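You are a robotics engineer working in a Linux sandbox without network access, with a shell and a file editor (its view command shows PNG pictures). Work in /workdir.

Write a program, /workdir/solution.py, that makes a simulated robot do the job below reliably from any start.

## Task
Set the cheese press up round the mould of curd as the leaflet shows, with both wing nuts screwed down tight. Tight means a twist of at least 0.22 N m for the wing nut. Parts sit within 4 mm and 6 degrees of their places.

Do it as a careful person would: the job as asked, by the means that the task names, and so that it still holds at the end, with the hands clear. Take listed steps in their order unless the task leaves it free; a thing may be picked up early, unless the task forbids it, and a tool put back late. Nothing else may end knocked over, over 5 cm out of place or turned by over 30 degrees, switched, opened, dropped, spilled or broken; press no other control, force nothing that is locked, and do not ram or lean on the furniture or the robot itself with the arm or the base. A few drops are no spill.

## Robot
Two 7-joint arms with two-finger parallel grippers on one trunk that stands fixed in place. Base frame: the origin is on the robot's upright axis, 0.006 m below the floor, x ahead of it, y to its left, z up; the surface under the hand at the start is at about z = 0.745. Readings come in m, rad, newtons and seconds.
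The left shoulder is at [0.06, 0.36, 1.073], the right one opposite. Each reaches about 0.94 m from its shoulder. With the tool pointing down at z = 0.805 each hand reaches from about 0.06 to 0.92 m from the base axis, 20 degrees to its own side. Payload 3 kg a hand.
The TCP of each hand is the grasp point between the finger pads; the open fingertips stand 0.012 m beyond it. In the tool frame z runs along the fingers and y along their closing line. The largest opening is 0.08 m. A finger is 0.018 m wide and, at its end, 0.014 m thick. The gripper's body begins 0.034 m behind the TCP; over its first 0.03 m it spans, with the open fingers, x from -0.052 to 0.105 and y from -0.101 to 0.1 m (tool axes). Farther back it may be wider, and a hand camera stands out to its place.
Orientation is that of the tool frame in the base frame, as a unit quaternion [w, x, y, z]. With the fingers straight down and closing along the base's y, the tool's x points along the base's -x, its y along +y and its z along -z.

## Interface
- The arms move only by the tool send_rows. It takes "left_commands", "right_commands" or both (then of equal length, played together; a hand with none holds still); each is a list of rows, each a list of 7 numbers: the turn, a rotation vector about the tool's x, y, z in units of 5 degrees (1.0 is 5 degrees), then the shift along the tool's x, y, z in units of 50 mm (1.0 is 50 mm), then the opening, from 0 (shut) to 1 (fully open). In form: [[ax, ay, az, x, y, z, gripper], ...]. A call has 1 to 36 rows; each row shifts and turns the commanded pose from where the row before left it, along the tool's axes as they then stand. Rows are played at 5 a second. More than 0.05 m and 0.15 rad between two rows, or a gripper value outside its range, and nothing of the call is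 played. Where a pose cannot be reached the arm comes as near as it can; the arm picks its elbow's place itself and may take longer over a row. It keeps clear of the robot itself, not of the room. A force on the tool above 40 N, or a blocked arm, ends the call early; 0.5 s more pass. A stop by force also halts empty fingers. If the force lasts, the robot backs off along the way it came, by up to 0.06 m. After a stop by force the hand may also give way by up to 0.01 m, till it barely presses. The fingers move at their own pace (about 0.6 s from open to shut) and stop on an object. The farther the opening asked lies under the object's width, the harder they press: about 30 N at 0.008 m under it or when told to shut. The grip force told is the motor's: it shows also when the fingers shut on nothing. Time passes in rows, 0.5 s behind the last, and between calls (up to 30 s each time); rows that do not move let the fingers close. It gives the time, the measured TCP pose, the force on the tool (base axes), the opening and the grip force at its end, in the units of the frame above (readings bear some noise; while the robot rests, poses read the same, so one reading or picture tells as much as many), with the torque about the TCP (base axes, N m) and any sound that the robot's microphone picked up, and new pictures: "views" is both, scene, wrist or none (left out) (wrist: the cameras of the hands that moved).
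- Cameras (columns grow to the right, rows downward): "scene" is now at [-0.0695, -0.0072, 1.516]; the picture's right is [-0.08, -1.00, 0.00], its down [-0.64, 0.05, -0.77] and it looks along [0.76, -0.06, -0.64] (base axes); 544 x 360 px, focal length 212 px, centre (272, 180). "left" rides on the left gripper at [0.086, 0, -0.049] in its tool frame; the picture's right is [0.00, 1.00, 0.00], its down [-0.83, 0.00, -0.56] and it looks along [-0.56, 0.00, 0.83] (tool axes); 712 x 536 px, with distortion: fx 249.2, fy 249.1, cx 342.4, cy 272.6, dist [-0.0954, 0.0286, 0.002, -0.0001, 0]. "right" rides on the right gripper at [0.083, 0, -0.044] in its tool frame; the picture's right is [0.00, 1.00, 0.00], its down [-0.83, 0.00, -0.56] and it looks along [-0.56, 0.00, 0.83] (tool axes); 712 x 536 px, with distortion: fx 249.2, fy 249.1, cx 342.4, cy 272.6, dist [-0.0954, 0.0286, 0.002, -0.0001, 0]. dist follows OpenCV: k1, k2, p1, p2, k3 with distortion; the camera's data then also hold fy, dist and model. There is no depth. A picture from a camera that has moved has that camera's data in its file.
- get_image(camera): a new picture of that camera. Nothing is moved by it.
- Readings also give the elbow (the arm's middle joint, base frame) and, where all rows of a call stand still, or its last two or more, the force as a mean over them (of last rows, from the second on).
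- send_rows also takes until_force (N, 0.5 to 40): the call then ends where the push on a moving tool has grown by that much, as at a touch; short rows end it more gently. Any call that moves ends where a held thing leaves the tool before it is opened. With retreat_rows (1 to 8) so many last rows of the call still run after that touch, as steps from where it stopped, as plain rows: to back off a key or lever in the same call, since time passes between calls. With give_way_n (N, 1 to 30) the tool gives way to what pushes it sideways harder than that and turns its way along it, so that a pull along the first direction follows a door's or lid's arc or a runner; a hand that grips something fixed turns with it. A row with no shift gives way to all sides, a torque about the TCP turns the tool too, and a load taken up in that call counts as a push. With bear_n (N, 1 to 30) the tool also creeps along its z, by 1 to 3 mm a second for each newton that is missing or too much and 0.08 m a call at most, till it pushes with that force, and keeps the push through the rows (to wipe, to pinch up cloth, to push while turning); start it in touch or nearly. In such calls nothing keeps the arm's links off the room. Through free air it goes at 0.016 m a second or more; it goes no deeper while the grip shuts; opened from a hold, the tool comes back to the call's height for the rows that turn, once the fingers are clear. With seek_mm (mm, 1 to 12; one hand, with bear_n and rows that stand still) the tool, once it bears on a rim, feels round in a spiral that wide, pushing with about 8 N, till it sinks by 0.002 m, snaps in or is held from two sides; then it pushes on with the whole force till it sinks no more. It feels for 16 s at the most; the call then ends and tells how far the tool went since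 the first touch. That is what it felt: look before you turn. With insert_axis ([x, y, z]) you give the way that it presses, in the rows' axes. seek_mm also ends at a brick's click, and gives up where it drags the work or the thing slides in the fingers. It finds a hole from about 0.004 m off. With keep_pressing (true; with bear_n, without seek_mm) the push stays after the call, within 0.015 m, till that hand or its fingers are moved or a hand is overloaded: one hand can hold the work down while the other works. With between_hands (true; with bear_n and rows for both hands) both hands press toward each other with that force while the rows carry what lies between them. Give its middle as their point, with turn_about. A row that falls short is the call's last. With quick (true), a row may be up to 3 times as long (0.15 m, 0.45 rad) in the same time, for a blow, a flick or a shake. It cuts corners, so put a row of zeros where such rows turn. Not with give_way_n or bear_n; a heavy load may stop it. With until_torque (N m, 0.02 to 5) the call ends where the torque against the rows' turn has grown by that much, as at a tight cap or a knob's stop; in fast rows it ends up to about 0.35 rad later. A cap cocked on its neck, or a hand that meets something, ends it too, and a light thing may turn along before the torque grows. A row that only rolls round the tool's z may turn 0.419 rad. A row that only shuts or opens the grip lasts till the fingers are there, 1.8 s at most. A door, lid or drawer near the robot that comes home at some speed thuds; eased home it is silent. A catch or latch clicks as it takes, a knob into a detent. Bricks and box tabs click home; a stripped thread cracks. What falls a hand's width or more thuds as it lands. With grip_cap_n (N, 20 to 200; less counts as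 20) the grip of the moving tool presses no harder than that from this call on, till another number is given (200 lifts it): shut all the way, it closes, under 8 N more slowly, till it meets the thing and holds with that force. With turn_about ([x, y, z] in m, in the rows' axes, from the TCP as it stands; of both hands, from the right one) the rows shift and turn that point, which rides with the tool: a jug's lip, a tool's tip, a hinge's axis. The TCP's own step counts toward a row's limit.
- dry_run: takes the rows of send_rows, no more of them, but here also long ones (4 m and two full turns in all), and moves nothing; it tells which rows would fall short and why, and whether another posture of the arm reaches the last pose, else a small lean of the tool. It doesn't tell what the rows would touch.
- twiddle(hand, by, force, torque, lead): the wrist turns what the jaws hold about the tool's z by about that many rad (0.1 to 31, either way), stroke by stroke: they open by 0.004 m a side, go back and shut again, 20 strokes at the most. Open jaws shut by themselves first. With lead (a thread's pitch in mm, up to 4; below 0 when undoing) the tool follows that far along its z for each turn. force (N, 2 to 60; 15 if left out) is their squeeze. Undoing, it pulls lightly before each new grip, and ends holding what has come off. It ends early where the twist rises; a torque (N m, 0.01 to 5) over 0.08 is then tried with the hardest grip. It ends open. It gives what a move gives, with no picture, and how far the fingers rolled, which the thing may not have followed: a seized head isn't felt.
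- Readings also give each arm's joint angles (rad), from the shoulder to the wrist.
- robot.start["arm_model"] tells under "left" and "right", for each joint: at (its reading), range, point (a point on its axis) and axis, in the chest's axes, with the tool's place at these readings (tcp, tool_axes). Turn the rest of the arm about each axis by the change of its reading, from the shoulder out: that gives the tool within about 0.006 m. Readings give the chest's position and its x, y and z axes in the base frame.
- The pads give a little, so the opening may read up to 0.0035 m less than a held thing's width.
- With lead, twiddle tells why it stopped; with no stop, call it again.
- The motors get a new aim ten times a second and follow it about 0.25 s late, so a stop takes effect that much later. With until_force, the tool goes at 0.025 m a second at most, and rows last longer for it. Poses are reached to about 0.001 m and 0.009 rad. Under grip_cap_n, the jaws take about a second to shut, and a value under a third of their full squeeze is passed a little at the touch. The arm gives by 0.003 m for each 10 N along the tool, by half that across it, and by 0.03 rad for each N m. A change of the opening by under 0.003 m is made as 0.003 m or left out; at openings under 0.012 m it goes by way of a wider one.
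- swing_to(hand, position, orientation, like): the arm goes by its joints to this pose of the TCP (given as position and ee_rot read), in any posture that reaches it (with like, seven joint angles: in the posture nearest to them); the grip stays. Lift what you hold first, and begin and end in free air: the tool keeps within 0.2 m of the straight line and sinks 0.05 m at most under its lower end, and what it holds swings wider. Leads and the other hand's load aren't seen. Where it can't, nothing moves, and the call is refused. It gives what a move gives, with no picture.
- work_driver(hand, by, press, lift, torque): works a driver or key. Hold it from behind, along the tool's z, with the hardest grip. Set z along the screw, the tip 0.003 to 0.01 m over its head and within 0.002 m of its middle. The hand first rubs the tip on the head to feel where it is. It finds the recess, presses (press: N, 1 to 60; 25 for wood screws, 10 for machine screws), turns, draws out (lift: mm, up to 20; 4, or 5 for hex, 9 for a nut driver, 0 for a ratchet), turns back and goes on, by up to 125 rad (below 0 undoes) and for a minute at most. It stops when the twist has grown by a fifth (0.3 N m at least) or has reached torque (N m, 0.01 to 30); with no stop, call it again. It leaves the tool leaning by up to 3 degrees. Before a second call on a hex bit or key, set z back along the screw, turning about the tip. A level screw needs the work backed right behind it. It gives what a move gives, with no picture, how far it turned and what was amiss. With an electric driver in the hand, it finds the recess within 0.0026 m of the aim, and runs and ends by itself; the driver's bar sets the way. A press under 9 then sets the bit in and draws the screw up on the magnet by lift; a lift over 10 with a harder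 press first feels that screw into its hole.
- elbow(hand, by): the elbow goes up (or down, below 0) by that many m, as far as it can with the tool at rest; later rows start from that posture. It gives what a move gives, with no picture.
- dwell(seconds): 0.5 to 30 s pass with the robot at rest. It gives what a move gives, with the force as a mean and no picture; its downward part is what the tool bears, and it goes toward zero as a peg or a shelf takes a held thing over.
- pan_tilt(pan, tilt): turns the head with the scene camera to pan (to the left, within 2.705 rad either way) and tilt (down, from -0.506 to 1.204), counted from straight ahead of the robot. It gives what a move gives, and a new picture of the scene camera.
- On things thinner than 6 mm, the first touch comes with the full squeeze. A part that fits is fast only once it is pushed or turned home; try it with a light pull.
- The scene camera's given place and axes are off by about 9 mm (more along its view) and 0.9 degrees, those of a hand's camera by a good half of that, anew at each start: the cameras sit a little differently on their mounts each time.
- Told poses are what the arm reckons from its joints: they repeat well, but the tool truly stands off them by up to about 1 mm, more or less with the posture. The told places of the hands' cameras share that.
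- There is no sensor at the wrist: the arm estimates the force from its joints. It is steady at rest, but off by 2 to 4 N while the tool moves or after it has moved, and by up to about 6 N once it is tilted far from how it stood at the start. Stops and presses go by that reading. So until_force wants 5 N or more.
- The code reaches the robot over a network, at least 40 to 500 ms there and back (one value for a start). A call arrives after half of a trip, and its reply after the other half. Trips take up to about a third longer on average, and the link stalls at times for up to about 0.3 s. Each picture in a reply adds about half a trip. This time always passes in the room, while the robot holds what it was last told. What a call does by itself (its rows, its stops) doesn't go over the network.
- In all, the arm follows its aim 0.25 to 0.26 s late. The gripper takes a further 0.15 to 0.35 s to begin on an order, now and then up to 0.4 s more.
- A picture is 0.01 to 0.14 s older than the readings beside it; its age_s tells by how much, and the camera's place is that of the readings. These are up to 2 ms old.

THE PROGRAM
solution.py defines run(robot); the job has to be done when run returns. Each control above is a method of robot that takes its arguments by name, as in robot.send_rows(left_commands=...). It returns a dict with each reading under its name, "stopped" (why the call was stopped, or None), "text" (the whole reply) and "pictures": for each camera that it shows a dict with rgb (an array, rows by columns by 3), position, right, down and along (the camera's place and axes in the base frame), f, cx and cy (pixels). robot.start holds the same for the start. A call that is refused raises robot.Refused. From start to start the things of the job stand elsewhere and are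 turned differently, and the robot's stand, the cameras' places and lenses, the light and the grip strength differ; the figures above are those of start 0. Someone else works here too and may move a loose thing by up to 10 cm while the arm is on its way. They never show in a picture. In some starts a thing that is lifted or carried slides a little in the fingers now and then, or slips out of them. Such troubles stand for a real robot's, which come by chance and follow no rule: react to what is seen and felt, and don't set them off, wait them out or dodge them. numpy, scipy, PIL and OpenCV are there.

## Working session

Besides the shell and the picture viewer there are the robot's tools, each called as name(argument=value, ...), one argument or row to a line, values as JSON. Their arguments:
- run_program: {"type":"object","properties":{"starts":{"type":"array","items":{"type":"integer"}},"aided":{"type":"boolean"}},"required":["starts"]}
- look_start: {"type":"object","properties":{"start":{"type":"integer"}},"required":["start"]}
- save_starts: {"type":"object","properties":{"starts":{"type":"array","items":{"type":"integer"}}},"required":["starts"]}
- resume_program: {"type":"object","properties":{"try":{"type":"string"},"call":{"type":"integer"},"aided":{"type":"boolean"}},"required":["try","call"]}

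Start 0 reads:
time_s: 0.0
left_position: [0.6411, 0.1711, 1.0496]
left_ee_rot: [0.0, -0.001, 1.0, 0.0]
left_wrist_force: [0.0, 0.0, 0.0]
left_ft_torque: [0.0, 0.0, 0.0]
left_gripper_width: 0.0801
left_gripper_force: 0.1
left_joint angles: [0.234, 0.208, 0.086, 1.855, -0.019, 1.079, 0.33]
left_elbow: [0.1999, 0.319, 1.3651]
right_position: [0.5144, -0.3153, 1.0258]
right_ee_rot: [0.0, 0.0, 1.0, 0.0]
right_wrist_force: [0.0, 0.0, 0.0]
right_ft_torque: [0.0, 0.0, 0.0]
right_gripper_width: 0.0801
right_gripper_force: 0.1
right_joint angles: [0.014, -0.216, 0.084, 2.435, 0.023, 0.923, 0.08]
right_elbow: [0.0719, -0.353, 1.399]
chest position: [0.0, 0.0, 1.0731]
chest axes: [[1.0, 0.0003, 0.0], [-0.0003, 1.0, 0.0], [0.0, 0.0, 1.0]]
head pan, tilt: [-0.077, 0.698]
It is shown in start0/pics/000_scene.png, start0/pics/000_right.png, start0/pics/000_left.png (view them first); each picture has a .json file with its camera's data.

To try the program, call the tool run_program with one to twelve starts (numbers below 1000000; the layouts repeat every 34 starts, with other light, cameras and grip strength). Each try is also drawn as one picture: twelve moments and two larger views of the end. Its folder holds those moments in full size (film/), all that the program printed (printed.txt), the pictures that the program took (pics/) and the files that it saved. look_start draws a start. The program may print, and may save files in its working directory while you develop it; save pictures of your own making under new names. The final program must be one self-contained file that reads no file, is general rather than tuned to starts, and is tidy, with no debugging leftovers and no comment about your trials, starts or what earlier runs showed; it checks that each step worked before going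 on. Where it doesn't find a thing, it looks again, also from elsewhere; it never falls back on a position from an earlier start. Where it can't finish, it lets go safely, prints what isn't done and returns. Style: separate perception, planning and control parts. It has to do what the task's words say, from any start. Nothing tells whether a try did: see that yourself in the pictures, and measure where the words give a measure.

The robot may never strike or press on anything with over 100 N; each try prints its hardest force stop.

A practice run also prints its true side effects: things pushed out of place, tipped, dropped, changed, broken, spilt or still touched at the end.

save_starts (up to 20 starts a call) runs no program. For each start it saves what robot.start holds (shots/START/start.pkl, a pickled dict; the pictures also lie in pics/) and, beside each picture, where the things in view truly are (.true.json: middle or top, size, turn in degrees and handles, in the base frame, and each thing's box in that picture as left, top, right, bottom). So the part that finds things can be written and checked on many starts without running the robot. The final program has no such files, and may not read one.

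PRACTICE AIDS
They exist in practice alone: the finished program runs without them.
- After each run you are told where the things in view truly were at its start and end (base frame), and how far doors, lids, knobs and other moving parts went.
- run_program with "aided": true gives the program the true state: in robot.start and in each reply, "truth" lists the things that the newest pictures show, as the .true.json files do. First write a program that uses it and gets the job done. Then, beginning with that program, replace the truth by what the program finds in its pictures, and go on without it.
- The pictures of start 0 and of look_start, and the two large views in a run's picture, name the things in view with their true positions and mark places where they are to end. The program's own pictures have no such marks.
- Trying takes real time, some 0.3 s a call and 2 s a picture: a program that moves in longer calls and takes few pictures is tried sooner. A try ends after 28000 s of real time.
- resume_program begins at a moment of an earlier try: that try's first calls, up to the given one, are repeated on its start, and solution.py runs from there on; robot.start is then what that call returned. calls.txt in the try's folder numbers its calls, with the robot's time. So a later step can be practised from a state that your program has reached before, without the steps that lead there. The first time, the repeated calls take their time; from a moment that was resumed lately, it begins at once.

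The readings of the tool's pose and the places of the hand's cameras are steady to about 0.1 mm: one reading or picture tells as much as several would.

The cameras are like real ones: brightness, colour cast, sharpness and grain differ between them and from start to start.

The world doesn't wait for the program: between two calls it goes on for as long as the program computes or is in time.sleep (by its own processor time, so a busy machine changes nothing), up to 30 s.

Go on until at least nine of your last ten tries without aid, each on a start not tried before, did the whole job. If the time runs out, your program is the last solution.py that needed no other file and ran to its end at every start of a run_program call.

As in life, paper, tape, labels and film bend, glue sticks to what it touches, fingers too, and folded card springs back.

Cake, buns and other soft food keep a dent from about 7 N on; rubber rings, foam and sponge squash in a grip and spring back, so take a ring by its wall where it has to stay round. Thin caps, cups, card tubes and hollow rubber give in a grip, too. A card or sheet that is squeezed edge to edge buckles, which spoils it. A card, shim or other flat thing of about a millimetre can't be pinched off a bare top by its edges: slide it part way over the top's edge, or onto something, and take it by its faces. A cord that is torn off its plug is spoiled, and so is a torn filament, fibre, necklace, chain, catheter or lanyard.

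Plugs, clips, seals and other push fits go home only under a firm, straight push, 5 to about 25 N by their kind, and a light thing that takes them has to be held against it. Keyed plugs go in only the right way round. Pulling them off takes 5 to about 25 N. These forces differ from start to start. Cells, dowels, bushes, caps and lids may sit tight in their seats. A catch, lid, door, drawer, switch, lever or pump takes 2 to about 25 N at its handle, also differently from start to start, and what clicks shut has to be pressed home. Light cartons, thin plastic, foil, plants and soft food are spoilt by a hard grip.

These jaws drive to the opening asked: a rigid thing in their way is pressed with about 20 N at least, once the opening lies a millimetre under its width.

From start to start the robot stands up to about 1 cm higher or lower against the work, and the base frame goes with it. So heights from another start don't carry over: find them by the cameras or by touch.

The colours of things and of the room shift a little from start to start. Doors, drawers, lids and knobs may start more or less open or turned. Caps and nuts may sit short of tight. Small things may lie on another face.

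```bash
cd /workdir; ls -laR . | head -50; cat start0/pics/*.json
```

```text
.:
total 16
drwxr-xr-x  4 agent agent 4096 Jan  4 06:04 .
drwxr-xr-x 22 root  root  4096 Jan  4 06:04 ..
drwxr-xr-x  2 agent agent 4096 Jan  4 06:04 pics
drwxr-xr-x  3 agent agent 4096 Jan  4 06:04 start0

./pics:
total 8
drwxr-xr-x 2 agent agent 4096 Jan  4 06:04 .
drwxr-xr-x 4 agent agent 4096 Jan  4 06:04 ..

./start0:
total 12
drwxr-xr-x 3 agent agent 4096 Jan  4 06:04 .
drwxr-xr-x 4 agent agent 4096 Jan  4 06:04 ..
drwxr-xr-x 2 agent agent 4096 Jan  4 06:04 pics

./start0/pics:
total 1328
drwxr-xr-x 2 agent agent   4096 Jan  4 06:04 .
drwxr-xr-x 3 agent agent   4096 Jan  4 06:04 ..
-rw-r--r-- 1 agent agent    274 Jan  1  1970 000_left.json
-rw-r--r-- 1 agent agent 561828 Jan  1  1970 000_left.png
-rw-r--r-- 1 agent agent    273 Jan  1  1970 000_right.json
-rw-r--r-- 1 agent agent 447035 Jan  1  1970 000_right.png
-rw-r--r-- 1 agent agent    199 Jan  1  1970 000_scene.json
-rw-r--r-- 1 agent agent 321734 Jan  1  1970 000_scene.png
{"position": [0.5556, 0.1707, 1.0991], "right": [-0.0028, 1.0, -0.0001], "down": [0.8274, 0.0023, 0.5617], "along": [0.5617, 0.0014, -0.8274], "f": 249.2, "cx": 342.4, "cy": 272.6, "fy": 249.1, "dist": [-0.0954, 0.0286, 0.002, -0.0001, 0], "model": "radial", "age_s": 0.118}{"position": [0.4315, -0.3151, 1.071], "right": [-0.0011, 1.0, 0.0002], "down": [0.8276, 0.0007, 0.5615], "along": [0.5615, 0.0009, -0.8276], "f": 249.2, "cx": 342.4, "cy": 272.6, "fy": 249.1, "dist": [-0.0954, 0.0286, 0.002, -0.0001, 0], "model": "radial", "age_s": 0.126}{"position": [-0.0695, -0.0072, 1.516], "right": [-0.076, -0.9971, 0.0], "down": [-0.6416, 0.0489, -0.7655], "along": [0.7633, -0.0582, -0.6434], "f": 211.6, "cx": 272.0, "cy": 180.0, "age_s": 0.115}
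```

View /workdir/start0/pics/000_scene.png

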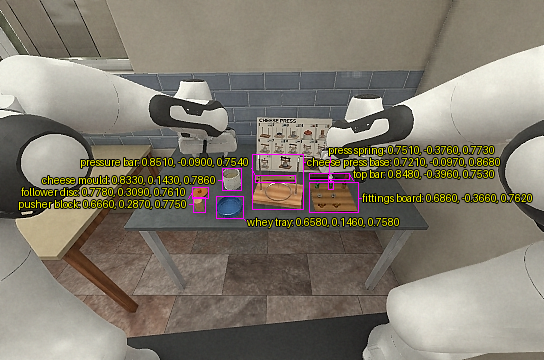

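View /workdir/start0/pics/000_right.png

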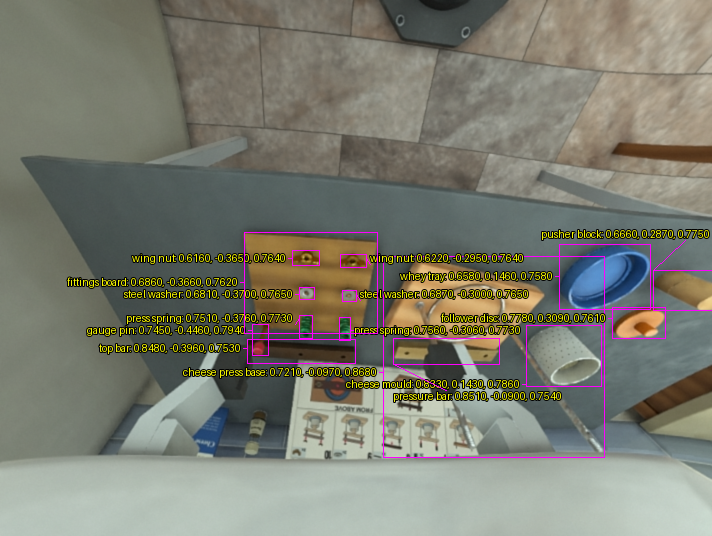

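View /workdir/start0/pics/000_left.png

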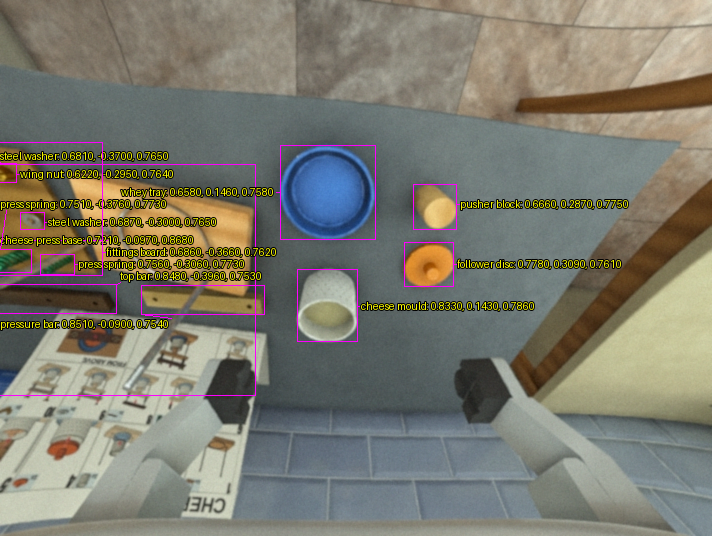

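save_starts(
  starts=[0,1,2,3,4,5,6,7,8,9,10,11,12,13,14,15,16,17,18,19],
)

```text
shots/0: start.pkl, pics/000_scene.true.json, pics/000_right.true.json, pics/000_left.true.json
shots/1: start.pkl, pics/000_scene.true.json, pics/000_right.true.json, pics/000_left.true.json
shots/2: start.pkl, pics/000_scene.true.json, pics/000_right.true.json, pics/000_left.true.json
shots/3: start.pkl, pics/000_scene.true.json, pics/000_right.true.json, pics/000_left.true.json
shots/4: start.pkl, pics/000_scene.true.json, pics/000_right.true.json, pics/000_left.true.json
shots/5: start.pkl, pics/000_scene.true.json, pics/000_right.true.json, pics/000_left.true.json
shots/6: start.pkl, pics/000_scene.true.json, pics/000_right.true.json, pics/000_left.true.json
shots/7: start.pkl, pics/000_scene.true.json, pics/000_right.true.json, pics/000_left.true.json
shots/8: start.pkl, pics/000_scene.true.json, pics/000_right.true.json, pics/000_left.true.json
shots/9: start.pkl, pics/000_scene.true.json, pics/000_right.true.json, pics/000_left.true.json
shots/10: start.pkl, pics/000_scene.true.json, pics/000_right.true.json, pics/000_left.true.json
shots/11: start.pkl, pics/000_scene.true.json, pics/000_right.true.json, pics/000_left.true.json
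shots/12: start.pkl, pics/000_scene.true.json, pics/000_right.true.json, pics/000_left.true.json
shots/13: start.pkl, pics/000_scene.true.json, pics/000_right.true.json, pics/000_left.true.json
shots/14: start.pkl, pics/000_scene.true.json, pics/000_right.true.json, pics/000_left.true.json
shots/15: start.pkl, pics/000_scene.true.json, pics/000_right.true.json, pics/000_left.true.json
shots/16: start.pkl, pics/000_scene.true.json, pics/000_right.true.json, pics/000_left.true.json
shots/17: start.pkl, pics/000_scene.true.json, pics/000_right.true.json, pics/000_left.true.json
shots/18: start.pkl, pics/000_scene.true.json, pics/000_right.true.json, pics/000_left.true.json
shots/19: start.pkl, pics/000_scene.true.json, pics/000_right.true.json, pics/000_left.true.json
```

```bash
cd /workdir; nproc; free -g; python3 -c "import cv2,scipy,numpy,sys;print(cv2.__version__,scipy.__version__,numpy.__version__,sys.version)"; pip list 2>/dev/null
```

```text
2
               total        used        free      shared  buff/cache   available
Mem:               3           0           3           0           0           3
Swap:              0           0           0
4.12.0 1.16.1 2.3.5 3.13.15 (main, Aug  5 2026, 12:25:43) [GCC 15.3.0]
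```

```bash
cd /workdir; ls -R shots/0; python3 -c "
import json
for c in ['scene','right','left']:
    d=json.load(open(f'shots/0/pics/000_{c}.true.json'))
    print(c)
    for t in (d if isinstance(d,list) else d.items()): print('  ',t)
"
python3 -c "
import pickle
d=pickle.load(open('shots/0/start.pkl','rb'))
for k,v in d.items():
    if k=='pictures':
        for c,p in v.items(): print(c,{kk:(vv.shape if kk=='rgb' else vv) for kk,vv in p.items()})
    else: print(k,v)
"
```

```text
shots/0:
pics
start.pkl

shots/0/pics:
000_left.json
000_left.png
000_left.true.json
000_right.json
000_right.png
000_right.true.json
000_scene.json
000_scene.png
000_scene.true.json
scene
   ('time_s', 0.0)
   ('things', [{'name': 'cheese press base', 'centre': [0.721, -0.097, 0.868], 'size': [0.24, 0.15, 0.246], 'yaw': -105.0, 'tilt': 0, 'foot_top_z': [0.745, 0.991], 'box': [252, 154, 303, 209]}, {'name': 'whey tray', 'centre': [0.658, 0.146, 0.758], 'size': [0.124, 0.124, 0.024], 'yaw': -108.0, 'tilt': 0, 'foot_top_z': [0.746, 0.77], 'box': [216, 196, 243, 218]}, {'name': 'cheese mould', 'centre': [0.833, 0.143, 0.786], 'size': [0.09, 0.09, 0.08], 'yaw': -64.0, 'tilt': 0, 'foot_top_z': [0.745, 0.826], 'box': [222, 168, 241, 190]}, {'name': 'follower disc', 'centre': [0.778, 0.309, 0.761], 'size': [0.081, 0.081, 0.032], 'yaw': -109.0, 'tilt': 0, 'foot_top_z': [0.745, 0.777], 'box': [192, 187, 208, 198]}, {'name': 'pusher block', 'centre': [0.666, 0.287, 0.775], 'size': [0.04, 0.04, 0.06], 'yaw': -117.0, 'tilt': 0, 'foot_top_z': [0.745, 0.805], 'box': [193, 197, 205, 212]}, {'name': 'pressure bar', 'centre': [0.851, -0.09, 0.754], 'size': [0.22, 0.036, 0.018], 'yaw': -95.0, 'tilt': 0, 'foot_top_z': [0.745, 0.763], 'box': [255, 175, 295, 182]}, {'name': 'gauge pin', 'centre': [0.745, -0.446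, 0.794], 'size': [0.016, 0.016, 0.082], 'yaw': -95.0, 'tilt': 0, 'foot_top_z': [0.753, 0.835]}, {'name': 'press spring', 'centre': [0.756, -0.306, 0.773], 'size': [0.019, 0.019, 0.04], 'yaw': -95.0, 'tilt': 0, 'foot_top_z': [0.753, 0.793]}, {'name': 'press spring', 'centre': [0.751, -0.376, 0.773], 'size': [0.019, 0.019, 0.04], 'yaw': -95.0, 'tilt': 0, 'foot_top_z': [0.753, 0.793], 'box': [328, 181, 333, 189]}, {'name': 'top bar', 'centre': [0.848, -0.396, 0.753], 'size': [0.22, 0.036, 0.016], 'yaw': -95.0, 'tilt': 0, 'foot_top_z': [0.745, 0.761], 'box': [309, 173, 349, 179]}, {'name': 'steel washer', 'centre': [0.687, -0.3, 0.765], 'size': [0.022, 0.022, 0.003], 'yaw': -95.0, 'tilt': 0, 'foot_top_z': [0.763, 0.766]}, {'name': 'steel washer', 'centre': [0.681, -0.37, 0.765], 'size': [0.022, 0.022, 0.003], 'yaw': -95.0, 'tilt': 0, 'foot_top_z': [0.763, 0.766]}, {'name': 'wing nut', 'centre': [0.622, -0.295, 0.764], 'size': [0.039, 0.017, 0.022], 'yaw': -95.0, 'tilt': 0, 'foot_top_z': [0.753, 0.775]}, {'name': 'wing nut', 'centre': [0.616, -0.365, 0.764], 'size': [0.039, 0.017, 0.022], 'yaw': -95.0, 'tilt': 0, 'foot_top_z': [0.753, 0.775]}, {'name': 'fittings board', 'centre': [0.686, -0.366, 0.762], 'size': [0.2, 0.2, 0.034], 'yaw': -95.0, 'tilt': 0, 'foot_top_z': [0.745, 0.779], 'box': [309, 182, 358, 212]}])
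right
   ('time_s', 0.0)
   ('things', [{'name': 'cheese press base', 'centre': [0.721, -0.097, 0.868], 'size': [0.24, 0.15, 0.246], 'yaw': -105.0, 'tilt': 0, 'foot_top_z': [0.745, 0.991], 'box': [383, 256, 604, 457]}, {'name': 'whey tray', 'centre': [0.658, 0.146, 0.758], 'size': [0.124, 0.124, 0.024], 'yaw': -108.0, 'tilt': 0, 'foot_top_z': [0.746, 0.77], 'box': [559, 244, 650, 309]}, {'name': 'cheese mould', 'centre': [0.833, 0.143, 0.786], 'size': [0.09, 0.09, 0.08], 'yaw': -64.0, 'tilt': 0, 'foot_top_z': [0.745, 0.826], 'box': [526, 325, 601, 386]}, {'name': 'follower disc', 'centre': [0.778, 0.309, 0.761], 'size': [0.081, 0.081, 0.032], 'yaw': -109.0, 'tilt': 0, 'foot_top_z': [0.745, 0.777], 'box': [612, 307, 665, 338]}, {'name': 'pusher block', 'centre': [0.666, 0.287, 0.775], 'size': [0.04, 0.04, 0.06], 'yaw': -117.0, 'tilt': 0, 'foot_top_z': [0.745, 0.805], 'box': [653, 270, 718, 310]}, {'name': 'pressure bar', 'centre': [0.851, -0.09, 0.754], 'size': [0.22, 0.036, 0.018], 'yaw': -95.0, 'tilt': 0, 'foot_top_z': [0.745, 0.763], 'box': [393, 338, 499, 364]}, {'name': 'gauge pin', 'centre': [0.745, -0.446, 0.794], 'size': [0.016, 0.016, 0.082], 'yaw': -95.0, 'tilt': 0, 'foot_top_z': [0.753, 0.835], 'box': [252, 324, 268, 355]}, {'name': 'press spring', 'centre': [0.756, -0.306, 0.773], 'size': [0.019, 0.019, 0.04], 'yaw': -95.0, 'tilt': 0, 'foot_top_z': [0.753, 0.793], 'box': [339, 317, 350, 340]}, {'name': 'press spring', 'centre': [0.751, -0.376, 0.773], 'size': [0.019, 0.019, 0.04], 'yaw': -95.0, 'tilt': 0, 'foot_top_z': [0.753, 0.793], 'box': [299, 315, 312, 338]}, {'name': 'top bar', 'centre': [0.848, -0.396, 0.753], 'size': [0.22, 0.036, 0.016], 'yaw': -95.0, 'tilt': 0, 'foot_top_z': [0.745, 0.761], 'box': [247, 339, 355, 363]}, {'name': 'steel washer', 'centre':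 [0.687, -0.3, 0.765], 'size': [0.022, 0.022, 0.003], 'yaw': -95.0, 'tilt': 0, 'foot_top_z': [0.763, 0.766], 'box': [342, 290, 356, 301]}, {'name': 'steel washer', 'centre': [0.681, -0.37, 0.765], 'size': [0.022, 0.022, 0.003], 'yaw': -95.0, 'tilt': 0, 'foot_top_z': [0.763, 0.766], 'box': [299, 287, 314, 299]}, {'name': 'wing nut', 'centre': [0.622, -0.295, 0.764], 'size': [0.039, 0.017, 0.022], 'yaw': -95.0, 'tilt': 0, 'foot_top_z': [0.753, 0.775], 'box': [340, 254, 366, 267]}, {'name': 'wing nut', 'centre': [0.616, -0.365, 0.764], 'size': [0.039, 0.017, 0.022], 'yaw': -95.0, 'tilt': 0, 'foot_top_z': [0.753, 0.775], 'box': [292, 250, 319, 265]}, {'name': 'fittings board', 'centre': [0.686, -0.366, 0.762], 'size': [0.2, 0.2, 0.034], 'yaw': -95.0, 'tilt': 0, 'foot_top_z': [0.745, 0.779], 'box': [244, 232, 377, 333]}])
left
   ('time_s', 0.0)
   ('things', [{'name': 'cheese press base', 'centre': [0.721, -0.097, 0.868], 'size': [0.24, 0.15, 0.246], 'yaw': -105.0, 'tilt': 0, 'foot_top_z': [0.745, 0.991], 'box': [-40, 164, 255, 395]}, {'name': 'whey tray', 'centre': [0.658, 0.146, 0.758], 'size': [0.124, 0.124, 0.024], 'yaw': -108.0, 'tilt': 0, 'foot_top_z': [0.746, 0.77], 'box': [280, 145, 375, 239]}, {'name': 'cheese mould', 'centre': [0.833, 0.143, 0.786], 'size': [0.09, 0.09, 0.08], 'yaw': -64.0, 'tilt': 0, 'foot_top_z': [0.745, 0.826], 'box': [297, 269, 357, 341]}, {'name': 'follower disc', 'centre': [0.778, 0.309, 0.761], 'size': [0.081, 0.081, 0.032], 'yaw': -109.0, 'tilt': 0, 'foot_top_z': [0.745, 0.777], 'box': [404, 242, 453, 286]}, {'name': 'pusher block', 'centre': [0.666, 0.287, 0.775], 'size': [0.04, 0.04, 0.06], 'yaw': -117.0, 'tilt': 0, 'foot_top_z': [0.745, 0.805], 'box': [413, 184, 456, 229]}, {'name': 'pressure bar', 'centre': [0.851, -0.09, 0.754], 'size':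 [0.22, 0.036, 0.018], 'yaw': -95.0, 'tilt': 0, 'foot_top_z': [0.745, 0.763], 'box': [141, 285, 264, 314]}, {'name': 'gauge pin', 'centre': [0.745, -0.446, 0.794], 'size': [0.016, 0.016, 0.082], 'yaw': -95.0, 'tilt': 0, 'foot_top_z': [0.753, 0.835]}, {'name': 'press spring', 'centre': [0.756, -0.306, 0.773], 'size': [0.019, 0.019, 0.04], 'yaw': -95.0, 'tilt': 0, 'foot_top_z': [0.753, 0.793], 'box': [40, 254, 74, 274]}, {'name': 'press spring', 'centre': [0.751, -0.376, 0.773], 'size': [0.019, 0.019, 0.04], 'yaw': -95.0, 'tilt': 0, 'foot_top_z': [0.753, 0.793], 'box': [-18, 249, 31, 272]}, {'name': 'top bar', 'centre': [0.848, -0.396, 0.753], 'size': [0.22, 0.036, 0.016], 'yaw': -95.0, 'tilt': 0, 'foot_top_z': [0.745, 0.761], 'box': [-28, 284, 116, 313]}, {'name': 'steel washer', 'centre': [0.687, -0.3, 0.765], 'size': [0.022, 0.022, 0.003], 'yaw': -95.0, 'tilt': 0, 'foot_top_z': [0.763, 0.766], 'box': [20, 212, 44, 229]}, {'name': 'steel washer', 'centre': [0.681, -0.37, 0.765], 'size': [0.022, 0.022, 0.003], 'yaw': -95.0, 'tilt': 0, 'foot_top_z': [0.763, 0.766], 'box': [-34, 208, -11, 224]}, {'name': 'wing nut', 'centre': [0.622, -0.295, 0.764], 'size': [0.039, 0.017, 0.022], 'yaw': -95.0, 'tilt': 0, 'foot_top_z': [0.753, 0.775], 'box': [-37, 163, 16, 182]}, {'name': 'wing nut', 'centre': [0.616, -0.365, 0.764], 'size': [0.039, 0.017, 0.022], 'yaw': -95.0, 'tilt': 0, 'foot_top_z': [0.753, 0.775]}, {'name': 'fittings board', 'centre': [0.686, -0.366, 0.762], 'size': [0.2, 0.2, 0.034], 'yaw': -95.0, 'tilt': 0, 'foot_top_z': [0.745, 0.779], 'box': [-39, 142, 102, 275]}])
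stopped None
text time_s: 0.0
left_position: [0.6411, 0.1711, 1.0496]
left_ee_rot: [0.0, -0.001, 1.0, 0.0]
left_wrist_force: [0.0, 0.0, 0.0]
left_ft_torque: [0.0, 0.0, 0.0]
left_gripper_width: 0.0801
left_gripper_force: 0.1
left_joint angles: [0.234, 0.208, 0.086, 1.855, -0.019, 1.079, 0.33]
left_elbow: [0.1999, 0.319, 1.3651]
right_position: [0.5144, -0.3153, 1.0258]
right_ee_rot: [0.0, 0.0, 1.0, 0.0]
right_wrist_force: [0.0, 0.0, 0.0]
right_ft_torque: [0.0, 0.0, 0.0]
right_gripper_width: 0.0801
right_gripper_force: 0.1
right_joint angles: [0.014, -0.216, 0.084, 2.435, 0.023, 0.923, 0.08]
right_elbow: [0.0719, -0.353, 1.399]
chest position: [0.0, 0.0, 1.0731]
chest axes: [[1.0, 0.0003, 0.0], [-0.0003, 1.0, 0.0], [0.0, 0.0, 1.0]]
head pan, tilt: [-0.077, 0.698]
time_s 0.0
left_position [0.6411, 0.1711, 1.0496]
left_ee_rot [0.0, -0.001, 1.0, 0.0]
left_wrist_force [0.0, 0.0, 0.0]
left_ft_torque [0.0, 0.0, 0.0]
left_gripper_width 0.0801
left_gripper_force 0.1
left_joint angles [0.234, 0.208, 0.086, 1.855, -0.019, 1.079, 0.33]
left_elbow [0.1999, 0.319, 1.3651]
right_position [0.5144, -0.3153, 1.0258]
right_ee_rot [0.0, 0.0, 1.0, 0.0]
right_wrist_force [0.0, 0.0, 0.0]
right_ft_torque [0.0, 0.0, 0.0]
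right_gripper_width 0.0801
right_gripper_force 0.1
right_joint angles [0.014, -0.216, 0.084, 2.435, 0.023, 0.923, 0.08]
right_elbow [0.0719, -0.353, 1.399]
chest position [0.0, 0.0, 1.0731]
chest axes [[1.0, 0.0003, 0.0], [-0.0003, 1.0, 0.0], [0.0, 0.0, 1.0]]
head pan, tilt [-0.077, 0.698]
scene {'position': array([-0.0695, -0.0072,  1.516 ]), 'right': array([-0.076 , -0.9971,  0.    ]), 'down': array([-0.6416,  0.0489, -0.7655]), 'along': array([ 0.7633, -0.0582, -0.6434]), 'f': 211.6, 'cx': 272.0, 'cy': 180.0, 'age_s': 0.115, 'rgb': (360, 544, 3)}
right {'position': array([ 0.4315, -0.3151,  1.071 ]), 'right': array([-1.1e-03,  1.0e+00,  2.0e-04]), 'down': array([8.276e-01, 7.000e-04, 5.615e-01]), 'along': array([ 0.5615,  0.0009, -0.8276]), 'f': 249.2, 'cx': 342.4, 'cy': 272.6, 'fy': 249.1, 'dist': array([-0.0954,  0.0286,  0.002 , -0.0001,  0.    ]), 'model': 'radial', 'age_s': 0.126, 'rgb': (536, 712, 3)}
left {'position': array([0.5556, 0.1707, 1.0991]), 'right': array([-2.8e-03,  1.0e+00, -1.0e-04]), 'down': array([0.8274, 0.0023, 0.5617]), 'along': array([ 0.5617,  0.0014, -0.8274]), 'f': 249.2, 'cx': 342.4, 'cy': 272.6, 'fy': 249.1, 'dist': array([-0.0954,  0.0286,  0.002 , -0.0001,  0.    ]), 'model': 'radial', 'age_s': 0.118, 'rgb': (536, 712, 3)}
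arm_model {'left': {'at': [0.23387, 0.20822, 0.08622, 1.85528, -0.01955, 1.07896, 0.32899], 'range': [[-2.86234, 2.86234], [-1.72788, 1.72788], [-2.86234, 2.86234], [0.10472, 3.03687], [-2.86234, 2.86234], [-0.57596, 3.12414], [-3.64774, 2.07694]], 'point': [[0.06, 0.36, 0.0], [0.06, 0.36, 0.0], [0.1236, 0.3449, 0.3092], [0.2002, 0.3193, 0.2922], [0.558, 0.1994, 0.1835], [0.558, 0.1994, 0.1835], [0.6413, 0.171, 0.0765]], 'axis': [[0.0, 0.0, -1.0], [0.2317, 0.9728, 0.0], [-0.2012, 0.0479, -0.9784], [0.3128, 0.9497, -0.0178], [-0.8345, 0.2837, 0.4724], [0.3216, 0.9469, -0.0006], [0.0003, 0.0005, 1.0]], 'slides': [False, False, False, False, False, False, False], 'tcp': [0.6413, 0.171, -0.0235], 'tool_axes': [[-1.0, -0.0016, 0.0003], [-0.0016, 1.0, -0.0005], [-0.0003, -0.0005, -1.0]]}, 'right': {'at': [0.01326, -0.2166, 0.08308, 2.43561, 0.02234, 0.92241, 0.08081], 'range': [[-2.86234, 2.86234], [-1.72788, 1.72788], [-2.86234, 2.86234], [0.10472, 3.03687], [-2.86234, 2.86234], [-0.57596, 3.12414], [-3.64774, 2.07694]], 'point': [[0.06, -0.36, 0.0], [0.06, -0.36, 0.0], [-0.0079, -0.3609, 0.3086], [0.0723, -0.353, 0.3263], [0.4268, -0.3224, 0.16], [0.4268, -0.3224, 0.16], [0.5145, -0.3152, 0.0529]], 'axis': [[0.0, 0.0, 1.0], [-0.0133, 0.9999, 0.0], [-0.2148, -0.0029, 0.9767], [-0.0944, 0.9954, -0.0178], [0.7942, 0.0645, -0.6042], [-0.081, 0.9967, -0.0001], [-0.0004, -0.0001, -1.0]], 'slides': [False, False, False, False, False, False, False], 'tcp': [0.5144, -0.3152, -0.0471], 'tool_axes': [[-1.0, -0.0003, 0.0004], [-0.0003, 1.0, -0.0001], [-0.0004, -0.0001, -1.0]]}}
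```

save_starts(
  starts=[20,21,22,23,24,25,26,27,28,29,30,31,32,33],
)

```text
shots/20: start.pkl, pics/000_scene.true.json, pics/000_right.true.json, pics/000_left.true.json
shots/21: start.pkl, pics/000_scene.true.json, pics/000_right.true.json, pics/000_left.true.json
shots/22: start.pkl, pics/000_scene.true.json, pics/000_right.true.json, pics/000_left.true.json
shots/23: start.pkl, pics/000_scene.true.json, pics/000_right.true.json, pics/000_left.true.json
shots/24: start.pkl, pics/000_scene.true.json, pics/000_right.true.json, pics/000_left.true.json
shots/25: start.pkl, pics/000_scene.true.json, pics/000_right.true.json, pics/000_left.true.json
shots/26: start.pkl, pics/000_scene.true.json, pics/000_right.true.json, pics/000_left.true.json
shots/27: start.pkl, pics/000_scene.true.json, pics/000_right.true.json, pics/000_left.true.json
shots/28: start.pkl, pics/000_scene.true.json, pics/000_right.true.json, pics/000_left.true.json
shots/29: start.pkl, pics/000_scene.true.json, pics/000_right.true.json, pics/000_left.true.json
shots/30: start.pkl, pics/000_scene.true.json, pics/000_right.true.json, pics/000_left.true.json
shots/31: start.pkl, pics/000_scene.true.json, pics/000_right.true.json, pics/000_left.true.json
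shots/32: start.pkl, pics/000_scene.true.json, pics/000_right.true.json, pics/000_left.true.json
shots/33: start.pkl, pics/000_scene.true.json, pics/000_right.true.json, pics/000_left.true.json
```

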